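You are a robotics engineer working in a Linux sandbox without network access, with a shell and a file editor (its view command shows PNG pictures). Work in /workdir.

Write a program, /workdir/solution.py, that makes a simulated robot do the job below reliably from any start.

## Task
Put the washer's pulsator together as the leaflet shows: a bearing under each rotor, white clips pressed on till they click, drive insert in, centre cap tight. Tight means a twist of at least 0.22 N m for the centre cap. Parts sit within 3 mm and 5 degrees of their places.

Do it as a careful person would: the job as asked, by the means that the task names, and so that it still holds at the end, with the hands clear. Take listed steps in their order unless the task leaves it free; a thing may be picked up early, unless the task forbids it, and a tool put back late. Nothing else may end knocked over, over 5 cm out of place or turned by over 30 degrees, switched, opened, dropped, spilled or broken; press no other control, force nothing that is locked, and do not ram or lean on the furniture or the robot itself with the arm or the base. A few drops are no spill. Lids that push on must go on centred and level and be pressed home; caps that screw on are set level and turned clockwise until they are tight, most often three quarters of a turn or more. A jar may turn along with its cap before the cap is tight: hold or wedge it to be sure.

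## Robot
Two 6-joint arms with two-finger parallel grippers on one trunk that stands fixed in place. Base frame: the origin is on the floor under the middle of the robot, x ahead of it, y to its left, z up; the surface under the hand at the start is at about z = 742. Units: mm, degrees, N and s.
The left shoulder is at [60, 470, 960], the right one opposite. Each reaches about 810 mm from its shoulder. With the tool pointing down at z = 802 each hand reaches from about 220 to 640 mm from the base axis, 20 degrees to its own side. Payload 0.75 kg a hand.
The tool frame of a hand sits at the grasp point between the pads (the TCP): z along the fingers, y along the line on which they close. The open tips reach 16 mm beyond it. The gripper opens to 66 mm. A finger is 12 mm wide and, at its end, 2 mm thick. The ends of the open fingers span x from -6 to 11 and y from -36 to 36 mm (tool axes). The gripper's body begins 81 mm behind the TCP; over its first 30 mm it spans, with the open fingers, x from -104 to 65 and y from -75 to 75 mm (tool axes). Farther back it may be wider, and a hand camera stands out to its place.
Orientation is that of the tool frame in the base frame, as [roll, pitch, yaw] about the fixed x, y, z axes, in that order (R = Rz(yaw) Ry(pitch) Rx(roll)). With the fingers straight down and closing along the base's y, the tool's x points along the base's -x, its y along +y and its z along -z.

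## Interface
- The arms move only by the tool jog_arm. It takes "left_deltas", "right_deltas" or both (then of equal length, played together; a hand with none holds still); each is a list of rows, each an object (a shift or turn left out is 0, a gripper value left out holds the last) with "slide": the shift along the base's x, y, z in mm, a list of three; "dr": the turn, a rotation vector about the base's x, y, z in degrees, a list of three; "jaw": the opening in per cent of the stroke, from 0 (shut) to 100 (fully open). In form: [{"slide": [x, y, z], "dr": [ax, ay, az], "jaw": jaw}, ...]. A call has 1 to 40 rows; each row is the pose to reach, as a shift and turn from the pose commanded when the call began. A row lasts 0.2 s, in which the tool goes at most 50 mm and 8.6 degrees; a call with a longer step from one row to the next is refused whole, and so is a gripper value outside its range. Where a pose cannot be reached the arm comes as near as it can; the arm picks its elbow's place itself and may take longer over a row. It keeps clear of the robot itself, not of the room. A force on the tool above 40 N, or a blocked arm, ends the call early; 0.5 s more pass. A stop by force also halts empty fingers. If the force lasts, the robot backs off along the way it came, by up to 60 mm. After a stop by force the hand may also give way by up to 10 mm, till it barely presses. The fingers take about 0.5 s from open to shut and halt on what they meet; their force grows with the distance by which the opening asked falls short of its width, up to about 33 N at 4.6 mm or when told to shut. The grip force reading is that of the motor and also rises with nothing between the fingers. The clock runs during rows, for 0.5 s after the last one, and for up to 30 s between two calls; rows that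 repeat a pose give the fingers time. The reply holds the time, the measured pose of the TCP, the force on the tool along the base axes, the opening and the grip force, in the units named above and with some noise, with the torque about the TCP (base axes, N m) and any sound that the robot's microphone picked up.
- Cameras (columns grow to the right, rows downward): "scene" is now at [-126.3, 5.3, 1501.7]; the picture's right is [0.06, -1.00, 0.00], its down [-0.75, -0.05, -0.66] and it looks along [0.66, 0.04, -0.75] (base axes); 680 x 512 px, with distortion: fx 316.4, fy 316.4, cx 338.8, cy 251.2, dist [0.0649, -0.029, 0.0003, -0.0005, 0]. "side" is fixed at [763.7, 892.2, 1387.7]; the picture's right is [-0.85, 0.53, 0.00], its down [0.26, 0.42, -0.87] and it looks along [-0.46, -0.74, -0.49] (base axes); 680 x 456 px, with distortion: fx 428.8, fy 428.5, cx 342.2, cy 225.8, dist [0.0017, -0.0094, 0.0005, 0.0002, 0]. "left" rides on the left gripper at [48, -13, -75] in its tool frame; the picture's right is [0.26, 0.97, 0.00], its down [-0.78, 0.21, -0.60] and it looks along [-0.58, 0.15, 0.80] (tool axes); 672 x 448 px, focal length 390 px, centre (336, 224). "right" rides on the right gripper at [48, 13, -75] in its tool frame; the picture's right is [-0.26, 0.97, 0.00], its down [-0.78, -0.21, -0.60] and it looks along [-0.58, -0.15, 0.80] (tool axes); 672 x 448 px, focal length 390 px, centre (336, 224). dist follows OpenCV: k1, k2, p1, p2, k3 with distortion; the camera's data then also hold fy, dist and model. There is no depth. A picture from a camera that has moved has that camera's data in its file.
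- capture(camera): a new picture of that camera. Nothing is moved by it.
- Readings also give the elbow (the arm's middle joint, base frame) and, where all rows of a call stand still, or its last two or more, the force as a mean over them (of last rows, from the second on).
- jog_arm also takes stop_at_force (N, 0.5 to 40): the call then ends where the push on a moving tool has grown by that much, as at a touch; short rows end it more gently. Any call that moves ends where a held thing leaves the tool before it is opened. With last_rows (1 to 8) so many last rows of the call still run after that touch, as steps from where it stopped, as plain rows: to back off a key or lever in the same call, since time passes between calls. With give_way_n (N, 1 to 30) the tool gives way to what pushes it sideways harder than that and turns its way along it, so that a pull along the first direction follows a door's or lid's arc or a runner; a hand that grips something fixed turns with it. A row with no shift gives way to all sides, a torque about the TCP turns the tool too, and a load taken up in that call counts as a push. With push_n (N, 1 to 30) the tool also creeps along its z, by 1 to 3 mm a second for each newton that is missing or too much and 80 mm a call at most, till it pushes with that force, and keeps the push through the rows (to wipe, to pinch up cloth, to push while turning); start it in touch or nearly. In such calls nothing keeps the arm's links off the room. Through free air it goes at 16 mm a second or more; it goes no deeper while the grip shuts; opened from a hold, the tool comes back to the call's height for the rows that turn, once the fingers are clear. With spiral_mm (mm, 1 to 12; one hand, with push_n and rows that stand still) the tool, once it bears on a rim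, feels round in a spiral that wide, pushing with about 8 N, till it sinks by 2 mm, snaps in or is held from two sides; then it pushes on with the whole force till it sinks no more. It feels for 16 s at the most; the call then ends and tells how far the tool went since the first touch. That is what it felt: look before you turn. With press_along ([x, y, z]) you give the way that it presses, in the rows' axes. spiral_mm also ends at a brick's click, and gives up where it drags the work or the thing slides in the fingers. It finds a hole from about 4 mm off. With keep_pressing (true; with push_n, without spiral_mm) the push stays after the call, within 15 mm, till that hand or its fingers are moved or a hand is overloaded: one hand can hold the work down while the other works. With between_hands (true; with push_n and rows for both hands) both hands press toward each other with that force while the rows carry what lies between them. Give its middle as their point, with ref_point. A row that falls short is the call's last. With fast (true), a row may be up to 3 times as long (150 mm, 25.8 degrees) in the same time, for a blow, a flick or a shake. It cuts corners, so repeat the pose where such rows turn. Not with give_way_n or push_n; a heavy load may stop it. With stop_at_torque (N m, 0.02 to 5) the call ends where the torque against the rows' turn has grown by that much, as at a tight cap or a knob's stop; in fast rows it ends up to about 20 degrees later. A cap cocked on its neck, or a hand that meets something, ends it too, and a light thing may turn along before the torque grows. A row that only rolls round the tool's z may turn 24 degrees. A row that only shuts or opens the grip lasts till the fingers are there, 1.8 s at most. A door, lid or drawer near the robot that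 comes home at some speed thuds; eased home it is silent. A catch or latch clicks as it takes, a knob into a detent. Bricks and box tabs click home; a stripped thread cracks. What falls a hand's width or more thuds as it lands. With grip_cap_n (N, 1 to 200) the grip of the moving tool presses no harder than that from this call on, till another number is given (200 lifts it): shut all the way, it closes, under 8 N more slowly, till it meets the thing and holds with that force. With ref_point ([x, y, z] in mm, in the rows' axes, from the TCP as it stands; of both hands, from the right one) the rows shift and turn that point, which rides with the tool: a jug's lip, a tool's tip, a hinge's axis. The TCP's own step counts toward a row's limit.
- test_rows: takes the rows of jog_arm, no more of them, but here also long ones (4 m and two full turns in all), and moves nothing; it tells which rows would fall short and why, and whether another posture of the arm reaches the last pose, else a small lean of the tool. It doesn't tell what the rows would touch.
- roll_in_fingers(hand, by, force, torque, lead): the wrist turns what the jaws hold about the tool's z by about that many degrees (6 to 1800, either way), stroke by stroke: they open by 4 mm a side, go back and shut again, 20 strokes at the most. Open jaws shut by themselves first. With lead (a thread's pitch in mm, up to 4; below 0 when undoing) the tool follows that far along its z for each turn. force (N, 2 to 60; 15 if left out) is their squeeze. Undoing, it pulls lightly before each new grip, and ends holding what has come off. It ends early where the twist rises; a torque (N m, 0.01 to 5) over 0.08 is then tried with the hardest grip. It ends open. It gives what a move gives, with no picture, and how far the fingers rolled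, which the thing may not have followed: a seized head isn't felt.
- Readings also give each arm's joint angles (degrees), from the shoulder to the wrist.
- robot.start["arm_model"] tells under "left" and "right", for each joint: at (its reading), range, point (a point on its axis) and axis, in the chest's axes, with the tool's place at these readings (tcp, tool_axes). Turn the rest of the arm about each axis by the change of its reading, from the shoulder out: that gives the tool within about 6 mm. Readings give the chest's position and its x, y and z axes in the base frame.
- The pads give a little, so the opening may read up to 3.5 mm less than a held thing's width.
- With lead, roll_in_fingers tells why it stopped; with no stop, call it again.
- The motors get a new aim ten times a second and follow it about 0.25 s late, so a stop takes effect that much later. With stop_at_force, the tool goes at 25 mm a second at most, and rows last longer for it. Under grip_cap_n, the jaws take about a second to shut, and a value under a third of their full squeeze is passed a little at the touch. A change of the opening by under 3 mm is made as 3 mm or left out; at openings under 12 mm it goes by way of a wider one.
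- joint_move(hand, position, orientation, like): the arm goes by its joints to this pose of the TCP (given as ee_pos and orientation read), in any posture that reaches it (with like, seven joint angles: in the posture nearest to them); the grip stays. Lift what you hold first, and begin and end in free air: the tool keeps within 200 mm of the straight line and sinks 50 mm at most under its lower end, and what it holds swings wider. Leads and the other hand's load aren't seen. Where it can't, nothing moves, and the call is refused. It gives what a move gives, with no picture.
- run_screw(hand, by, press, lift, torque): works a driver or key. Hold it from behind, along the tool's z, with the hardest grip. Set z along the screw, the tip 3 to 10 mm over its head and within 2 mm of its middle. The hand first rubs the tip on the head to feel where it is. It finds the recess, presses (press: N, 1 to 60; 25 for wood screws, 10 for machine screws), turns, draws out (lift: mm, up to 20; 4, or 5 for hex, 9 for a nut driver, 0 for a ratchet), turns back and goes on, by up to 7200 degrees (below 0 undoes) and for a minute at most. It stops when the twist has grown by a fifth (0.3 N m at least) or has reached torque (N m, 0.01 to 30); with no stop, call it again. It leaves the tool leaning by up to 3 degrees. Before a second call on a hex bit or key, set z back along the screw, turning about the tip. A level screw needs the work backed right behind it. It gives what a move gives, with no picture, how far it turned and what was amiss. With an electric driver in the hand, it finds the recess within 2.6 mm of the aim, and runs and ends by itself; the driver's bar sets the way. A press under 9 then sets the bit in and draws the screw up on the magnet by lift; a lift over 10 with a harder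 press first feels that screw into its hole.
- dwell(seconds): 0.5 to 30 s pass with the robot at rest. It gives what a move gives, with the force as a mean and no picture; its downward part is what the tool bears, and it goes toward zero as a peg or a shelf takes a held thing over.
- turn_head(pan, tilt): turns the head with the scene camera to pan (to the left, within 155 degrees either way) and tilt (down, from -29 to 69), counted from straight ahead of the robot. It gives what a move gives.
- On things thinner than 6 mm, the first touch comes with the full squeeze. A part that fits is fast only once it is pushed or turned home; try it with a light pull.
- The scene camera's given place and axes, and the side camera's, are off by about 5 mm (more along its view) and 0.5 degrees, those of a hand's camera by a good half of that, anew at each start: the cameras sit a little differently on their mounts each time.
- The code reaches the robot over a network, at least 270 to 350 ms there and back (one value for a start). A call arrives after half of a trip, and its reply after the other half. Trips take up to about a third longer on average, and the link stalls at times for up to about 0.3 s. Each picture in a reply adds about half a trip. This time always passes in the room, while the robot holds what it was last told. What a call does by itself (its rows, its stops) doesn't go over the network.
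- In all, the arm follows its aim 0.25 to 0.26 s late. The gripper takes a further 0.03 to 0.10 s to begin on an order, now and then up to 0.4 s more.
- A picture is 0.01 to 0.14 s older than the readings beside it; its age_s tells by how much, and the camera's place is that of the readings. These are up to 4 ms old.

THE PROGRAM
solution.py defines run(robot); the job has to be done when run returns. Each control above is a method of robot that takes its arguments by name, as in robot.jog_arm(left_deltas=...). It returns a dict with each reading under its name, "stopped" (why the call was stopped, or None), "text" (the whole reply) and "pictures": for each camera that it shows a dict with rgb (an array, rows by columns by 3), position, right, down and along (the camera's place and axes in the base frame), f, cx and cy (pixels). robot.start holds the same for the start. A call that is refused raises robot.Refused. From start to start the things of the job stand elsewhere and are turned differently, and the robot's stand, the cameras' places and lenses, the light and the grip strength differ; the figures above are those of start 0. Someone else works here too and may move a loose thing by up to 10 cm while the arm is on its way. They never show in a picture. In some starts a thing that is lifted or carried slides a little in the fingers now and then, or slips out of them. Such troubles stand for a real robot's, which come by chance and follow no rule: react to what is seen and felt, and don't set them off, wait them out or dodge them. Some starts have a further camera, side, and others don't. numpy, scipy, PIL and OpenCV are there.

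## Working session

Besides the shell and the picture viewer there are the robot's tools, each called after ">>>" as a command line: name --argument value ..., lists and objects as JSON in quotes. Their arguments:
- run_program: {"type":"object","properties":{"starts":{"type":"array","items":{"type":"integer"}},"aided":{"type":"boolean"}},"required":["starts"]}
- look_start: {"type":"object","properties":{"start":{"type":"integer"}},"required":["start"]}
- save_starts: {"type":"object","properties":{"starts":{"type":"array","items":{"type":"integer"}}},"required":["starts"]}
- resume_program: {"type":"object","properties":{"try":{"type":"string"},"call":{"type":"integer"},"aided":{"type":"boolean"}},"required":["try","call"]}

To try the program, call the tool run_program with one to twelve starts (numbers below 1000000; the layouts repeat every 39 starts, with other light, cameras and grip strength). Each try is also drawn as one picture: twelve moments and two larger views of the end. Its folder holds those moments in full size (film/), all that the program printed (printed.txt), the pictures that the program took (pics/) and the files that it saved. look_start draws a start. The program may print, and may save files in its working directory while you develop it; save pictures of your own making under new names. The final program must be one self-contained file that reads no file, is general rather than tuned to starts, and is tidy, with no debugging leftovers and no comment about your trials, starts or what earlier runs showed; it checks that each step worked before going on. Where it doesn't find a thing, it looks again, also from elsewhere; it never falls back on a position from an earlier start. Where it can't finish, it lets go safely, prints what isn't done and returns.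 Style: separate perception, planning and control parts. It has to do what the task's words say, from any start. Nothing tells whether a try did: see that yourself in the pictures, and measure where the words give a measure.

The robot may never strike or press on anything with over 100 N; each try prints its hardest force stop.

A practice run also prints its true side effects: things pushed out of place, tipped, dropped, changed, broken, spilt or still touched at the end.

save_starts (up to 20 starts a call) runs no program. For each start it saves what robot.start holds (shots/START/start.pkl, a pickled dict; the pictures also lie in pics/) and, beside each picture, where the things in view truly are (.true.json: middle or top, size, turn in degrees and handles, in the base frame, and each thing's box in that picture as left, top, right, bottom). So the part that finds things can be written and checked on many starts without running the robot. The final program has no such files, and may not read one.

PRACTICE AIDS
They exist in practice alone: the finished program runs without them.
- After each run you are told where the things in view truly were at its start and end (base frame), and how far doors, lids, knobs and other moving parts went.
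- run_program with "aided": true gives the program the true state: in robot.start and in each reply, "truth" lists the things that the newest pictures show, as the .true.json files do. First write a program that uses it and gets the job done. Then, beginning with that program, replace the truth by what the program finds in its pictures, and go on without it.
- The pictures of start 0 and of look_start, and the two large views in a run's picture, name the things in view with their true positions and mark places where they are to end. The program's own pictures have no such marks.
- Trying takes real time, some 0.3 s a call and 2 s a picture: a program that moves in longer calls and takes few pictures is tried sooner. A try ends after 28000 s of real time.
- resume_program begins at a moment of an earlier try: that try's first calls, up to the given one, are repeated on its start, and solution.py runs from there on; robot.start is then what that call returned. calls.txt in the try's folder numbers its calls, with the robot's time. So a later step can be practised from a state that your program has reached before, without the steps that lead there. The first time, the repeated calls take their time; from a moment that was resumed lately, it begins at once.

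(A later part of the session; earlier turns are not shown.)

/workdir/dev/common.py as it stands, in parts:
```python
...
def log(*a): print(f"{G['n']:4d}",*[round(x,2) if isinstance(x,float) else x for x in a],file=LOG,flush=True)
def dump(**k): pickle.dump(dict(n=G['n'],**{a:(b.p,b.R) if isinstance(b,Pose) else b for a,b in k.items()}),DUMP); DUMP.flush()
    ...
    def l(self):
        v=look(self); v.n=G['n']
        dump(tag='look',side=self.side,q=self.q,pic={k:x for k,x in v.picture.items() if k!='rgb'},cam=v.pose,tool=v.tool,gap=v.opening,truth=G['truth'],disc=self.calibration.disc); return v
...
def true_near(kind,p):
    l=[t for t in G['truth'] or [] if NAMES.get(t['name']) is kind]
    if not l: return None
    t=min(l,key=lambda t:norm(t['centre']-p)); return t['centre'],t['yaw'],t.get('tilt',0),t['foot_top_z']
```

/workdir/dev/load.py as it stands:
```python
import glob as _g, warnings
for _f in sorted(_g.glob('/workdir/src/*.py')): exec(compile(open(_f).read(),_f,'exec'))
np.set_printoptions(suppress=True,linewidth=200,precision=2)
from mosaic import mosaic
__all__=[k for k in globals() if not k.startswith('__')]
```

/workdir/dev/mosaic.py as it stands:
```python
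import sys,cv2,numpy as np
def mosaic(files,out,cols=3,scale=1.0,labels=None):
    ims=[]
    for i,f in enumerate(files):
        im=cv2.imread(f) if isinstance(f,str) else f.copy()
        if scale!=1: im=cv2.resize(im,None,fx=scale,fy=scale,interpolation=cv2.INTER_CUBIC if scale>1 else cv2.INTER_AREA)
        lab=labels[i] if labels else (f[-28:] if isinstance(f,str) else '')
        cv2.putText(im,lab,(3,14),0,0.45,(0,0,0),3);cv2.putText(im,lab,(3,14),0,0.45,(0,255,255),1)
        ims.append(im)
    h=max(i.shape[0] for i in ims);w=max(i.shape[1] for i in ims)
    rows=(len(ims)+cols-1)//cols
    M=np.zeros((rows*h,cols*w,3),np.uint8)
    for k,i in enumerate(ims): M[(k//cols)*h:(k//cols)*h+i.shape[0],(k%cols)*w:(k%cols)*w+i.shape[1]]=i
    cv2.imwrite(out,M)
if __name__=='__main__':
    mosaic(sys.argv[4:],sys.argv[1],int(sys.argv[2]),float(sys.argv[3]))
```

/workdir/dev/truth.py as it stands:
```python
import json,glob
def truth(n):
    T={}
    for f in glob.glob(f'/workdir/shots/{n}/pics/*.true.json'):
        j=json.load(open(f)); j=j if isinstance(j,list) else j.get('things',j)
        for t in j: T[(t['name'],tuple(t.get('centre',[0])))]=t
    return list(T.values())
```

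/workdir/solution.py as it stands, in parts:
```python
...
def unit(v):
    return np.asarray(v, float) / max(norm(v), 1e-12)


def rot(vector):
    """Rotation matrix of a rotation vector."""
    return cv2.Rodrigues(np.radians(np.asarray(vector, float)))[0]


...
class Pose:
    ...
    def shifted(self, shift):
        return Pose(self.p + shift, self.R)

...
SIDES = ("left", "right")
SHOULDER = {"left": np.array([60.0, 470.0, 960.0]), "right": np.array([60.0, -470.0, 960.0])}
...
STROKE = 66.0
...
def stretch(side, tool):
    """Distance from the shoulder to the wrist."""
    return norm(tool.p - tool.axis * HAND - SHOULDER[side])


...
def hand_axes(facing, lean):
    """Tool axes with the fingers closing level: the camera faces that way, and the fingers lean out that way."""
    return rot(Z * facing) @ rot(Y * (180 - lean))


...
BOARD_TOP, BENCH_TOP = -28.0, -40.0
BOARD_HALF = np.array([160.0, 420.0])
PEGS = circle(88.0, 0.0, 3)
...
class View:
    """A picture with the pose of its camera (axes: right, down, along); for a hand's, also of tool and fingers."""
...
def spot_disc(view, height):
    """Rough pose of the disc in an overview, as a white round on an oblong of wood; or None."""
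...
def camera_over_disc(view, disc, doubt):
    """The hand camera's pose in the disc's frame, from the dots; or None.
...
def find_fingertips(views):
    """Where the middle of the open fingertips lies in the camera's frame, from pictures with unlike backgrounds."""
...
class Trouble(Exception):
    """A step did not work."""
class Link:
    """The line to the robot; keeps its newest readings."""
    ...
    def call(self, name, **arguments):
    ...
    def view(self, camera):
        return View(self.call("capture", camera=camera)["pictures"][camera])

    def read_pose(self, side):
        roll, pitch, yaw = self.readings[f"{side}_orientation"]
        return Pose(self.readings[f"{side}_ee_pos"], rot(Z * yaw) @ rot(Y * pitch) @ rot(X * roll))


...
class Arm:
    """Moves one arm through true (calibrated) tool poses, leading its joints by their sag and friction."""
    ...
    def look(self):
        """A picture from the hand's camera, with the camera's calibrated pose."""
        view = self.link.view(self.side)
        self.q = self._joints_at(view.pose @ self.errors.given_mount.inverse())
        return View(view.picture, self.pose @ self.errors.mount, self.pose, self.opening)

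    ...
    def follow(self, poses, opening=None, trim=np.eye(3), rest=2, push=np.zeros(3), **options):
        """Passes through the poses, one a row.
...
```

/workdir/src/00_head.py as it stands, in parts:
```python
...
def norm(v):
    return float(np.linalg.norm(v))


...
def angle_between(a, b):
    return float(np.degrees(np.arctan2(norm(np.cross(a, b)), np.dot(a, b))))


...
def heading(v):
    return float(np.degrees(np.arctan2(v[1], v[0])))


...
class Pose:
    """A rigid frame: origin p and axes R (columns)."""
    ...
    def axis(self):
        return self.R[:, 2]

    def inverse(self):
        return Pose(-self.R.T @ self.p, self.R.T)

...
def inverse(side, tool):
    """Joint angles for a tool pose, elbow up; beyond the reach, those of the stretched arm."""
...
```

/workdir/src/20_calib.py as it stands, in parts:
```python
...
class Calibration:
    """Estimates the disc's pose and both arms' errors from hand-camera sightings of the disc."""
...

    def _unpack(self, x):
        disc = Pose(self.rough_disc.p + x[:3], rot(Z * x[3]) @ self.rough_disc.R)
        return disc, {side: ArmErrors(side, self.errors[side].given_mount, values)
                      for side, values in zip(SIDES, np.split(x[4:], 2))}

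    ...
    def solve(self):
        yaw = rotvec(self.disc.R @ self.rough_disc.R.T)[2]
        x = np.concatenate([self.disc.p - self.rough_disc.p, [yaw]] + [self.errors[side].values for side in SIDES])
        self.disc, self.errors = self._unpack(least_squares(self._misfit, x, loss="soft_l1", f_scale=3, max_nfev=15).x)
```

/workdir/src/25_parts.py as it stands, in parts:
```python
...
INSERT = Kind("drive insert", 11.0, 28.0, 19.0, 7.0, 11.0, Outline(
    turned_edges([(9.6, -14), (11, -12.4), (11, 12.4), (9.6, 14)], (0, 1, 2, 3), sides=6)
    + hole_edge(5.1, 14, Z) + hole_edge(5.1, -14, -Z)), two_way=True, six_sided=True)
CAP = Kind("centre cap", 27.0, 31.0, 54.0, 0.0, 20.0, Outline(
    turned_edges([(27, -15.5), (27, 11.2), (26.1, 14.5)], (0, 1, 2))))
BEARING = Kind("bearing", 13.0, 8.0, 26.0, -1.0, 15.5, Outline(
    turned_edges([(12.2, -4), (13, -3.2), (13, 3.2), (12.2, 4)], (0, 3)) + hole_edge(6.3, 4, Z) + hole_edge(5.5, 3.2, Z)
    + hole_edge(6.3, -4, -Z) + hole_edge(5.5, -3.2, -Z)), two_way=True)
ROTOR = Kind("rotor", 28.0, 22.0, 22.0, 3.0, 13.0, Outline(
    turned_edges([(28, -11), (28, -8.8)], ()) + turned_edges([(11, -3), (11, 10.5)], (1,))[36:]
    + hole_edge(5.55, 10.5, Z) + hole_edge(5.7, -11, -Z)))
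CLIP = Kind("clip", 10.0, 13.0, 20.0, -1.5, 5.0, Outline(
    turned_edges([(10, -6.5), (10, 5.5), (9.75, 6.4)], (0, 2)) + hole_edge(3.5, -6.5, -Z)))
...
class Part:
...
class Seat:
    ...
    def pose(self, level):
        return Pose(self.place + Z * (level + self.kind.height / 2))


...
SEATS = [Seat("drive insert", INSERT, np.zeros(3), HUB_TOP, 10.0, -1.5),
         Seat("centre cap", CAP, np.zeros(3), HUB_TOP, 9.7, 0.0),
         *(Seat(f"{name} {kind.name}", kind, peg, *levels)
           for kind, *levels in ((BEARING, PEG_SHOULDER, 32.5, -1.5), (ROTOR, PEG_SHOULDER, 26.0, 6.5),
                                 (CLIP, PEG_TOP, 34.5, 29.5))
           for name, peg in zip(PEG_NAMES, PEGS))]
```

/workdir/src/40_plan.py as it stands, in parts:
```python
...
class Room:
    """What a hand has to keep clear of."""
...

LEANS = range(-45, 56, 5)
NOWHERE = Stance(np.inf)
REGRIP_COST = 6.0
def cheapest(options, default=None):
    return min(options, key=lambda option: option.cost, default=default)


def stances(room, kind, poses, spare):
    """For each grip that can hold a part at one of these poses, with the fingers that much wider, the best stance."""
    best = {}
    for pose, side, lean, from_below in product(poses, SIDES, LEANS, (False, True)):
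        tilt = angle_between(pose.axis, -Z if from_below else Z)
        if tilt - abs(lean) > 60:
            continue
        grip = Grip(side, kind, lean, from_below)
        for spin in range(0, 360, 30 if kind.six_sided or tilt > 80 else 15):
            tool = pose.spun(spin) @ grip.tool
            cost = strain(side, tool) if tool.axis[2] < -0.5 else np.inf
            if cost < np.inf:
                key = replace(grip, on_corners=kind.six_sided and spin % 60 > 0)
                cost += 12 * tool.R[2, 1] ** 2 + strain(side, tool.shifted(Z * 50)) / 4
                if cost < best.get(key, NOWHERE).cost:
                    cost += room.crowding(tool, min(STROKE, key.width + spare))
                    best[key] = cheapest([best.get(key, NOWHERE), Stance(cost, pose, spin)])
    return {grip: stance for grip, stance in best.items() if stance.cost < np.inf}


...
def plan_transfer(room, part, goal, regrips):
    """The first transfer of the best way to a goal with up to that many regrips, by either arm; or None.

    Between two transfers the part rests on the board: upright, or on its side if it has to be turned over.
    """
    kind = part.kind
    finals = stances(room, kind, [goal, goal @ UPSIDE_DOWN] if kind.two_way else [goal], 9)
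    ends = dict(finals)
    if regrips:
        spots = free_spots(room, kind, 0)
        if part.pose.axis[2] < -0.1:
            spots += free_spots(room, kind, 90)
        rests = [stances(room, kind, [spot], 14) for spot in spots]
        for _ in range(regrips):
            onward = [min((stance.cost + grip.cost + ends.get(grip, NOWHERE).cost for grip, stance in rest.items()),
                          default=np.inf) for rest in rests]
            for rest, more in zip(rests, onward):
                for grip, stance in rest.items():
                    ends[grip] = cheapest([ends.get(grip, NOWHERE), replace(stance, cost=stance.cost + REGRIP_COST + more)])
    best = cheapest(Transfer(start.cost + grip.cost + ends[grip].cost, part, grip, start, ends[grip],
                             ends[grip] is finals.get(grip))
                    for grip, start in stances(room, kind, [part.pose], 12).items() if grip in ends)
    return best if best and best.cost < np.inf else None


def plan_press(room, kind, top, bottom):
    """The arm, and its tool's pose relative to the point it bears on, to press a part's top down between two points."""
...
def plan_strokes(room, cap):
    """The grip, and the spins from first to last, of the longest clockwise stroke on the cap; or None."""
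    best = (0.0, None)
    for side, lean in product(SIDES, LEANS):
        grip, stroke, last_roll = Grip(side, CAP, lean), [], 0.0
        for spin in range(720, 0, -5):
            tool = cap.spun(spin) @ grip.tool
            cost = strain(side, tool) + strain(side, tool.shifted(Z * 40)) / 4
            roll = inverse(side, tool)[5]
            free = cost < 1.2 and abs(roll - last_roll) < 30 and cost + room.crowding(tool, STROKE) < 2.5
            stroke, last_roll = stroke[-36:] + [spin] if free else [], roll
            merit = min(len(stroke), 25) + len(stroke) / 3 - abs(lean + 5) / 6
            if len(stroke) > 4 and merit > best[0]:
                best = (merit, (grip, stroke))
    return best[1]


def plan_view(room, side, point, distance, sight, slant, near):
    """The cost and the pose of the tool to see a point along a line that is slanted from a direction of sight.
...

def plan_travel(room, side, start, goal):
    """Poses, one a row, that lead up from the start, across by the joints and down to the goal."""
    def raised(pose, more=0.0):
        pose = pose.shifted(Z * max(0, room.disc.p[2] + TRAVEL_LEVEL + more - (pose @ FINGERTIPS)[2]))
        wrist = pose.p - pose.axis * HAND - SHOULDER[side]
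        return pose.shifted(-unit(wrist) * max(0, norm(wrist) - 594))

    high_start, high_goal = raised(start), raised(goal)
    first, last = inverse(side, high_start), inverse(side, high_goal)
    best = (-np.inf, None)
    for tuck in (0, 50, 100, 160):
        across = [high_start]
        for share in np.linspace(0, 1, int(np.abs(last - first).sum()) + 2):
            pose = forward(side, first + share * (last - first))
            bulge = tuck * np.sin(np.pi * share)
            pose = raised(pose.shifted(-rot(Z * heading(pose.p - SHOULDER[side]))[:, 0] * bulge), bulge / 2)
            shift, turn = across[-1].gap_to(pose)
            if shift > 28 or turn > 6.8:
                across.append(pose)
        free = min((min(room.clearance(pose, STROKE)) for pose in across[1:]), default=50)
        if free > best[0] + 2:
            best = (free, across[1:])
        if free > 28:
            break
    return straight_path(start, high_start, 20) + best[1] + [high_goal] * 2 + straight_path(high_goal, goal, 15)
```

```bash
cd /workdir/dev && cat > layouts.py <<'E'
from load import *
from truth import truth
NAMES={'rotor bearing':BEARING,'small rotor':ROTOR,'rotor clip':CLIP,'drive insert':INSERT,'centre cap':CAP}
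def layout(n,seed=0):
    rng=np.random.default_rng(seed+n)
    T=truth(n); b=[t for t in T if t['name']=='pulsator parts board'][0]; td=Pose(b['centre'][:2]+[b['foot_top_z'][0]+40],rot(Z*(b['yaw']+90)))
    parts=[]
    for t in T:
        if t['name'] not in NAMES: continue
        k=NAMES[t['name']]; tilt=t.get('tilt',0); l=td.inverse()@np.array(t['centre'])
        if tilt in (0,180): R=rot(Z*(t['yaw']+30))@rot(Y*tilt)
        elif abs(tilt-90)<3: R=rot(Z*(t['yaw']+rng.choice([90,-90])))@rot(Y*90)@rot(Z*(30 if k.six_sided else 0))
        else:
            d=np.abs(l[:2])-BOARD_HALF; i=d.argmax(); o=np.zeros(3); o[i]=np.sign(l[i])
            R=rot(Z*heading(td.R@o))@rot(Y*tilt)
        parts.append(Part(k,Pose(t['centre'],R)))
    return td,parts
E
cat > t_plan.py <<'E'
from layouts import *
import time,sys
for n in map(int,sys.argv[1:]):
    td,parts=layout(n); out=[]; fitted=[]; t0=time.time()
    for seat in SEATS:
        cands=[p for p in parts if p.kind is seat.kind]
        goal=td@seat.pose(max(seat.home,seat.entered-4) if seat.kind in (BEARING,) else seat.home)
        room=lambda but:Room(td,[p for p in parts+fitted if p is not but])
        if cands:
            s=''
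            for step in range(5):
                tr=cheapest(filter(None,(plan_transfer(room(p),p,goal,0) for p in cands)))
                if tr is None or tr.cost>REGRIP_COST: tr=cheapest(filter(None,(plan_transfer(room(p),p,goal,3) for p in cands)))
                if tr is None: s+=f'FAIL{[(td.inverse()@p.pose.p).round().tolist()+[round(angle_between(p.pose.axis,Z))] for p in cands]}'; parts.remove(cands[0]); break
                s+=f"{tr.grip.side[0].upper()}{tr.grip.lean}{'b' if tr.grip.from_below else ''}{'c' if tr.grip.on_corners else ''}:{tr.cost:.0f}"+('' if tr.final else f'>{round(angle_between(tr.end.pose.axis,Z))}>')
                if tr.final: parts.remove(tr.part); break
                tr.part.pose=tr.end.pose; cands=[tr.part]
        else: s='-'
        if seat.kind in (BEARING,CLIP):
            pr=plan_press(room(None),seat.kind,td@(seat.place+Z*(seat.mouth+seat.kind.height)),td@(seat.place+Z*(seat.home+seat.kind.height)))
            s+='/NOPRESS' if pr is None else f'/{pr[0][0]}{round(angle_between(pr[1].axis,-Z))}'
        if seat.kind is CAP:
            st=plan_strokes(room(None),td@seat.pose(0)); s+='/NOSTROKE' if st is None else f'/{st[0].side[0]}{st[0].lean}x{5*len(st[1])}'
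        fitted.append(Part(seat.kind,td@seat.pose(seat.home))); out.append(s)
    print(n,' '.join(out),f'{time.time()-t0:.0f}s',flush=True)
E
(python3 t_plan.py $(seq 0 2 38) > ../tmp/p0.txt 2>&1 &  python3 t_plan.py $(seq 1 2 38) > ../tmp/p1.txt 2>&1; wait); sort -n ../tmp/p0.txt ../tmp/p1.txt
```

```text
0 R-40bc:3 R-15:0/r20x135 L-40:1/r32 L-10:0/l0 L-25:0/r0 L-35:1 L-15:0 L55:4 R-25:1/r32 R-45:2/l0 R-35b:8>90>R-40:1/r0 9s
1 L-10:0 L-35:0/l-5x185 L-15:0/l16 L-10:0/l0 L-10:0/l8 L-15:0 L-25:0 L-30:0 R-10:6>0>L-10:0/l16 R-10:6>0>L-5:0/l0 R-25:1/l8 15s
2 R-15:0 R-20:0/r10x165 L-45:2/r24 L-10:0/l8 L-40:1/r0 L-45:2 L-10:0 L-40:1 R-25:1/r24 R-20:2/l8 R-35b:8>90>R-30:1/r0 10s
3 R-30:0 R-30:0/l40x105 L-45:2/l48 L-10:0/l8 L-40:1/r8 L-45:2 L-10:0 L-35:1 R-45:3/l48 R-35b:8>90>R-40:1/l8 FAIL[[184.0, 149.0, -33.0, 0]]/r8 12s
4 R25:1 R-25:0/l40x125 L-40:1/r40 L-10:0/l0 L-25:0/r0 L-45:2 L-10:0 L-25:0 R-40:1/r40 R-35:1/l8 R-5:0/r0 4s
5 R30:7>0>L-10:0 L45:5/l-5x185 L-10:0/l0 L-10:0/l0 L-10:0/l0 L-10:0 L-10:0 L-10:0 L-5:0/l0 L-40:2/l0 L25:3/l0 7s
6 R-45:2 L-35:2/l-5x185 L-10:0/l0 L-10:0/l0 L-10:0/l0 L-10:0 L-10:0 L-20:0 L-40:3/l0 L-40:3/l0 R-45:2/l0 6s
7 L-20:0 R-40:1/l5x185 L-25:0/l24 L-10:0/l0 L-15:0/l16 L-25:0 L-10:0 L-20:0 L-40:2/l24 R50:6/l0 R-20:0/l16 4s
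8 FAIL[[191.0, -152.0, -30.0, 90]] L40:3/l-5x185 L-10:0/l0 L-10:0/l0 L-15:0/l0 L-10:0 - - L-5:0/l0 FAIL[[116.0, -321.0, -21.0, 0]]/l0 -/l0 7s
9 R25:1 R-25:0/l35x120 L-40:1/r40 L-10:0/l0 L-30:0/r0 L-45:2 L-15:0 L-25:0 R-40:2/r40 R-35:1/l8 R-5:0/r8 4s
10 L-40:1 R-45:2/l-5x185 L-15:0/l16 L-10:0/l0 L-10:0/l0 L-15:0 L-10:0 L-30:0 L-15:0/l16 L-10:0/l0 R-20:0/l0 6s
11 R-35:1 R-35:0/l0x185 L-25:0/l24 L-10:0/l0 L-15:0/r8 L-25:0 L-10:0 L-15:0 R50:5/l24 R-40:2/l0 R-10:0/r16 5s
12 R-25:0 R-25:0/l15x130 L-30:0/l32 L-10:0/l0 L-25:0/r8 L-30:0 L-10:0 L-25:0 R-40:3/l32 R-30:1/l0 R-35b:9>90>R-30:1/r8 10s
13 R-15:0 R-25:0/r15x135 L-25:0/l24 L-10:0/l0 L-30:0/r0 L-25:0 L-10:0 L-30:0 R-30:1/l24 R-20:0/l0 R-5:0/r0 6s
14 R-45c:5 R-25:0/l15x155 L-25:0/l24 L-10:0/l0 L-25:0/r0 L-25:0 L-10:0 L-25:0 R-40:3/l24 R-25:1/l0 R-5:0/r0 5s
15 R-30:0 R-30:0/r40x105 L55:6/r48 L-15:0/l16 L-40:1/r8 L55:7 L-15:0 L-40:1 R-45:2/r48 R-35:1/l16 R-5:0/r8 6s
16 R25:1 R-25:0/l10x160 L-30:0/l32 L-10:0/l0 L-15:0/r8 L-30:0 L-10:0 L-15:0 L-30:1/l32 R-40:2/l0 R-5:0/r8 5s
17 R-25:0 R-20:0/r25x130 L-45:1/r32 L-10:0/l8 L-40:1/r0 L-45:1 L-10:0 L-35:1 R-35:1/r32 R-25:1/l8 R-5:0/r0 5s
18 R-45c:3 R-40:1/l10x140 L-30:0/l32 L-10:0/l0 L-15:0/l16 L-30:0 L-10:0 L-25:1 L-30:1/l32 L-30:1/l0 R-35:2/l16 4s
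19 R-20:0 R-20:0/r35x125 R50:7/r40 L-25:0/l24 L55:8/r0 L-10:7>0>R-45:1 L-25:0 L-30:7>0>R-30:0 R-40:3/r40 R-25:1/l24 R-35b:8>90>R-30:1/r0 19s
20 R-10:0 R-10:0/r-5x185 R-40:1/r16 L-15:0/r8 L-40:1/r0 R-30:1 L-15:0 L-40:1 R-20:0/r16 R-10:0/r16 R-5:0/r0 5s
21 R30:1 R-30:0/l20x130 L-35:1/l32 L-10:0/l0 L-20:0/r8 L-35:1 L-25:0 L-25:0 R-40:2/l32 L-20:0/l0 R-10:0/r8 4s
22 R-10:6>0>L-10:0 L-35:1/l-5x185 L-15:0/l16 L-10:0/l0 L-10:0/l0 L-15:0 L-10:0 L-10:0 L30:3/l16 R-35:7>0>L-5:0/l0 R-35b:8>90>R-40:1/l0 18s
23 R-35:1 R-35:0/l35x120 L-40:1/l40 L-10:0/l0 L-30:0/r16 L-40:1 L-10:0 L-40:1 R50:6/l40 R-40:2/l0 R-20:0/r16 4s
24 L-25:0 R-35:1/l20x130 L-35:0/l32 L-10:0/l0 L-25:0/r16 L-35:0 L-10:0 L-25:0 L-30:1/l32 R-40:3/l0 R-15:0/r16 4s
25 L40:3 R-35:9>0>L-45:2/l0x185 L-25:0/l24 L-10:0/l0 L-15:0/l16 L-25:0 L-15:0 L-30:0 L-20:1/l24 L-25:1/l0 R-30:2/l16 5s
26 L-10:0 R50:6/l-5x185 L-15:0/l16 L-10:0/l0 L-10:0/l0 L-15:0 L-10:0 L-20:0 R-10:6>0>L-15:0/l16 R-10:6>0>L-5:0/l0 R-5:6>0>L-5:0/l0 19s
27 R-30:0 R-30:0/l20x140 L-30:0/l32 L-10:0/l0 L-25:0/r8 L-30:0 L-10:0 L-25:0 R-45:4/l32 R-35:2/l0 R-10:0/r8 5s
28 R-40:1 R-40:1/l-5x185 L-10:0/l0 L-10:0/l0 L-10:0/l0 L-10:0 L-10:0 L-10:0 L-20:0/l0 R-45:3/l0 R20:1/l0 7s
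29 R-25:0 R-20:0/l0x185 L-20:0/l24 L-10:0/l0 L-20:0/r0 L-20:0 L-15:0 L-20:0 R-35:2/l24 R-25:1/l0 FAIL[[19.0, -433.0, -30.0, 90]]/r0 8s
30 R-15:0 R-10:0/r5x180 L-30:0/r24 L-10:0/l0 L-25:0/r0 L-30:0 L-10:0 L-30:0 R-20:0/r24 R-20:0/l0 R-5:0/r0 6s
31 R30:2 R-30:0/l25x125 L-40:1/l40 L-10:0/l0 L-25:0/r8 L-35:1 L-15:0 L55:4 R-45:2/l40 R-40:2/l0 R-30:2/r8 4s
32 R-15:0 R-15:0/r0x185 L-40:1/r24 L-10:0/l8 L-30:0/r0 L-45:1 L-10:0 L-30:0 R-20:0/r24 R-20:0/l8 R-5:0/r0 5s
33 R-20:0 R-15:0/r10x140 L-45:3/r24 L-10:0/l8 L-35:1/r0 L50:4 L-10:0 L-35:0 R-25:1/r24 R-20:1/l8 R-35b:8>90>R-40:1/r0 10s
34 R-40:1 R-40:1/l0x185 L-20:0/l24 L-10:0/l0 L-15:0/l8 L-20:0 L-10:0 L-15:0 L-45:4/l24 R-10:6>0>L-5:0/l0 R-25:0/l8 9s
35 R40:3 R-45:1/l15x125 L-35:0/l32 L-10:0/l0 L-20:0/l16 L-35:0 L-10:0 L-20:0 L-35:2/l40 R-10:6>0>L-5:0/l0 R-35b:8>90>R-30:1/l16 15s
36 R25:7>0>L-10:0 R-10:6>0>L-10:0/l-5x185 L-20:0/l16 L-10:0/l0 L-10:0/l8 L-20:0 L-20:0 L-35:1 L-15:0/l16 L-35:2/l0 R-30:1/l8 7s
37 R-30:0 R-15:0/l15x140 L-35:0/r32 L-10:0/l0 L-20:0/r0 L-35:0 L-10:0 L-35:1 R-25:1/r32 R-25:1/l0 R-5:0/r0 5s
38 R-40:1 R-40:1/l15x145 L-30:0/l32 L-10:0/l0 L-20:0/l24 L-30:0 L-10:0 L-20:0 L-30:1/l32 R50:6/l0 R-20:0/l24 4s
```

```bash
cd /workdir/dev && cat > t_plan2.py <<'E'
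from layouts import *
for n,kind,at in ((3,CLIP,(184,149)),(8,INSERT,(191,-152)),(8,CLIP,(116,-321)),(29,CLIP,(19,-433))):
    td,parts=layout(n); p=min((p for p in parts if p.kind is kind),key=lambda p:norm((td.inverse()@p.pose.p)[:2]-at))
    room=Room(td,[q for q in parts if q is not p])
    print(n,kind.name,td.p,round(heading(td.R[:,0])),p.pose.p,p.pose.axis,'axis in disc',p.pose.axis@td.R,{s:(round(norm((p.pose.p-SHOULDER[s])[:2])),round(heading(p.pose.p-SHOULDER[s]))) for s in SIDES})
    print('   ',[(g.side[0],g.lean,g.from_below,round(s.cost,1)) for g,s in stances(room,kind,[p.pose],12).items()])
# distance distribution
D=[]
for n in range(39):
    td,parts=layout(n)
    for p in parts: D.append((round(min(norm((p.pose.p-SHOULDER[s])[:2]) for s in SIDES)),n,p.kind.name,round(angle_between(p.pose.axis,Z)),round(p.pose.p[2])))
D.sort(); print(D[:8],D[-14:])
print(sorted((round(min(norm((layout(n)[0]@PEGS[0]-SHOULDER[s])[:2]) for s in SIDES)),n) for n in range(39))[-6:])
print([ (n,len(layout(n)[1])) for n in range(39) if len(layout(n)[1])!=11])
print(sorted(round(layout(n)[0].p[2]) for n in range(39)))
import pickle
print(pickle.load(open('../shots/0/start.pkl','rb'))['arm_model']['right'])
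E
python3 t_plan2.py
```

```text
3 clip [524.   5. 788.] -1 [711. 151. 755.] [0. 0. 1.] axis in disc [0. 0. 1.] {'left': (725, -26), 'right': (900, 44)}
    []
8 drive insert [456. 326. 786.] 34 [699. 307. 756.] [-0.96 -0.29  0.  ] axis in disc [-0.96  0.29  0.  ] {'left': (659, -14), 'right': (1006, 51)}
    []
8 clip [456. 326. 786.] 34 [732. 125. 765.] [0. 0. 1.] axis in disc [0. 0. 1.] {'left': (755, -27), 'right': (898, 42)}
    []
29 clip [433.  36. 785.] 6 [ 497. -393.  755.] [0.1  0.99 0.  ] axis in disc [0.21 0.98 0.  ] {'left': (967, -63), 'right': (444, 10)}
    [('r', -45, True, np.float64(0.2)), ('r', -40, True, np.float64(0.1)), ('r', -35, True, np.float64(0.3)), ('r', 45, True, np.float64(0.2)), ('r', 50, True, np.float64(0.4)), ('r', 55, True, np.float64(0.4))]
[(152, 6, 'rotor', 0, 755), (161, 1, 'rotor', 15, 752), (192, 29, 'rotor', 0, 768), (193, 8, 'bearing', 0, 766), (199, 30, 'clip', 0, 759), (204, 13, 'rotor', 0, 756), (212, 5, 'rotor', 0, 760), (215, 33, 'centre cap', 0, 776)] [(662, 36, 'clip', 0, 766), (665, 5, 'drive insert', 0, 763), (671, 25, 'centre cap', 0, 768), (672, 19, 'rotor', 0, 767), (675, 19, 'bearing', 0, 764), (678, 31, 'clip', 0, 737), (679, 31, 'rotor', 25, 752), (682, 22, 'clip', 0, 756), (684, 18, 'clip', 0, 740), (687, 0, 'rotor', 24, 764), (695, 6, 'centre cap', 0, 759), (711, 8, 'centre cap', 0, 774), (725, 3, 'clip', 0, 755), (755, 8, 'clip', 0, 765)]
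[(695, 31), (698, 23), (699, 9), (700, 19), (719, 15), (723, 3)]
[(8, 8)]
[770, 770, 771, 772, 772, 773, 773, 774, 774, 775, 775, 776, 776, 777, 777, 778, 778, 778, 779, 779, 780, 780, 781, 782, 782, 784, 784, 784, 784, 785, 786, 786, 787, 788, 788, 788, 788, 788, 789]
{'at': [28.39, 6.57, 0.0, 88.14, 0.0, 86.11, 28.33], 'range': [[-175.0, 175.0], [-104.0, 70.0], [0.0, 0.0], [2.0, 178.0], [-175.0, 175.0], [-105.0, 126.0], [-175.0, 175.0]], 'point': [[60.0, -470.0, -48.1], [60.0, -470.0, 0.0], [60.0, -470.0, 0.0], [142.3, -425.5, 291.2], [317.6, -330.8, 274.8], [405.3, -283.4, 266.6], [404.0, -284.1, 161.8]], 'axis': [[0.0, 0.0, 1.0], [-0.4755, 0.8797, 0.0], [0.0, 0.0, 0.0], [-0.4755, 0.8797, 0.0], [0.8768, 0.4739, -0.0822], [-0.4755, 0.8797, 0.0], [-0.0126, -0.0068, -0.9999]], 'slides': [False, False, False, False, False, False, False], 'tcp': [402.8, -284.7, 66.8], 'tool_axes': [[-0.9999, -0.0002, 0.0118], [-0.0003, 1.0, -0.0068], [-0.0118, -0.0068, -0.9999]]}
```

```bash
cd /workdir && python3 - <<'E'
import re
s=open('src/40_plan.py').read()
s=s.replace("LEANS = range(-45, 56, 5)","LEANS = range(-90, 91, 5)")
s=s.replace("if tilt - abs(lean) > 60:","if abs(tilt - abs(lean)) > 60:")
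s=s.replace("if part.pose.axis[2] < -0.1:","if part.pose.axis[2] < 0.5:")
s=s.replace("for side, lean in product(SIDES, LEANS):\n        grip, stroke","for side, lean in product(SIDES, range(-45, 50, 5)):\n        grip, stroke")
s=s.replace('''def plan_travel(room''','''def calibration_poses(side, disc, mount):
    """Tool poses, as unlike as may be, from which the hand's camera sees the disc."""
    outward = heading(disc.p - SHOULDER[side])
    for facing, lean, distance in ((-150, -15, 330), (-150, -30, 220), (-70, 0, 230), (0, 15, 260), (70, 0, 230),
                                   (150, -60, 420), (150, -30, 200)):
        axes = hand_axes(outward + facing, lean)
        tool = Pose(disc.p - axes @ (mount @ (Z * distance)), axes)
        tool = tool.shifted(Z * max(0, disc.p[2] + 90 - tool.p[2]))
        while stretch(side, tool) > 580:
            tool = tool.shifted(rot(Z * outward) @ X * -5)
        yield tool


def parking_pose(side):
    return Pose(SHOULDER[side] * (1, 1.12, 1) + (190, 0, 10), hand_axes(0, 0))


def plan_travel(room''')
open('src/40_plan.py','w').write(s)
E
cat > src/70_work.py <<'E'


class Workplace:
    """What the robot knows of the bench, and the looks by which it learns it."""

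    USUAL_HEIGHT = 780.0

    def __init__(self, robot):
        self.link = Link(robot)
        self.calibration = Calibration({side: self.link.read_pose(side).inverse() @ View(robot.start["pictures"][side]).pose
                                        for side in SIDES})
        self.arms = {side: Arm(self.link, side, self.calibration) for side in SIDES}
        self.parked = set()
        self.loose = []
        self.fitted = {}

    disc = property(lambda self: self.calibration.disc)

    def room(self, without=None):
        if self.disc is None:
            return Room(Pose([1500, 0, self.USUAL_HEIGHT + 70]), [])
        return Room(self.disc, [part for part in self.loose + list(self.fitted.values()) if part is not without])

    def park(self, but=None):
        for side, arm in self.arms.items():
            if arm is not but and side not in self.parked:
                arm.follow(plan_travel(self.room(), side, arm.target, parking_pose(side)))
                self.parked.add(side)

    def travel(self, arm, goal, **options):
        """Takes an arm to a pose, with the other one out of its way."""
        self.park(but=arm)
        self.parked.discard(arm.side)
        arm.follow(plan_travel(self.room(), arm.side, arm.target, goal), rest=3, **options)

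    def find_disc(self):
        """Finds the disc from the head, turning it if need be, and calibrates both arms on it."""
        for pan, tilt in ((0, 48), (30, 48), (-30, 48), (0, 62), (0, 35)):
            self.park()
            self.link.call("turn_head", pan=pan, tilt=tilt)
            rough = spot_disc(self.link.view("scene"), self.USUAL_HEIGHT)
            if rough is not None:
                self.calibration.start_at(rough)
                if all(self._calibrate(arm) for arm in self.arms.values()):
                    return
        raise Trouble("the pulsator disc was not found")

    def _calibrate(self, arm):
        views, seen = [], 0
        for tool in calibration_poses(arm.side, self.disc, arm.errors.mount):
            self.travel(arm, tool, opening=STROKE)
            views.append(arm.look())
            camera = camera_over_disc(views[-1], self.disc, 60 if seen < 2 else 30)
            if camera is not None:
                self.calibration.sightings.append((arm.side, arm.q, camera))
                self.calibration.solve()
                seen += 1
        self.calibration.fingertips[arm.side] = find_fingertips(views)
        self.calibration.solve()
        log('calibrated', arm.side, seen, self.disc.p, arm.errors.values)  #dev
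        return seen >= 2

    def look_at(self, point, distance, sight=-Z, slant=20.0):
        """A picture of a point from the hand that can best take it, or None; see plan_view."""
        room, best = self.room(), (np.inf, None, None)
        for side, arm in self.arms.items():
            cost, tool = plan_view(room, side, point, distance, sight, slant, arm.q)
            best = min(best, (cost + 0.6 * (side in self.parked), tool, arm), key=lambda option: option[0])
        _, tool, arm = best
        if arm is None:
            return None
        self.travel(arm, tool, opening=STROKE)
        return arm.look()
E
python3 - <<'E'
s=open('/workdir/src/20_calib.py').read()
s=s.replace('''    def _unpack(self, x):''','''    def start_at(self, rough_disc):
        self.rough_disc = self.disc = rough_disc
        self.sightings = []

    def _unpack(self, x):''')
open('/workdir/src/20_calib.py','w').write(s)
E
cat > dev/x11.py <<'E'
def run(robot):
    w=Workplace(robot); w.find_disc()
    T=G['truth']; b=[t for t in T if t['name']=='pulsator parts board'][0]; td=Pose(b['centre'][:2]+[b['foot_top_z'][0]+40],rot(Z*(b['yaw']+90))); log('true disc',td.p)
    for x,y in ((-150,-170),(-110,-410),(120,-410),(140,-180),(200,0),(140,180),(120,410),(-110,410),(-150,170)):
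        t=time.process_time(); v=w.look_at(w.disc@np.array([x,y,BOARD_TOP]),300,slant=0); log('survey',x,y,v and v.n,time.process_time()-t)
        if v: dump(tag='survey',xy=(x,y))
    T=[t for t in G['truth'] if t['name'] in NAMES]
    for t in sorted(T,key=lambda t:-t['centre'][1]):
        k=NAMES[t['name']]; p=w.disc@td.inverse()@np.array(true_near(k,np.array(t['centre']))[0])
        v=w.look_at(p,150,slant=25)
        if not v: log('no view',k.name); continue
        dump(tag='close',kind=k.name,p=p)
        if t['tilt']:
            v=w.look_at(p,150,unit(p-v.pose.p),40); v and dump(tag='second',kind=k.name,p=p)
    log('t',G['t'])
E
cat > dev/build.sh <<'E'
#!/bin/sh
# build.sh final | build.sh [harness files]
cd /workdir
if [ "$1" = final ]; then cat src/*.py | grep -v '#dev$' > solution.py; else cat src/*.py dev/common.py "$@" > solution.py; fi
python3 -m py_compile solution.py && wc -l solution.py
E
sh dev/build.sh dev/x11.py
```

```text
1169 solution.py
```

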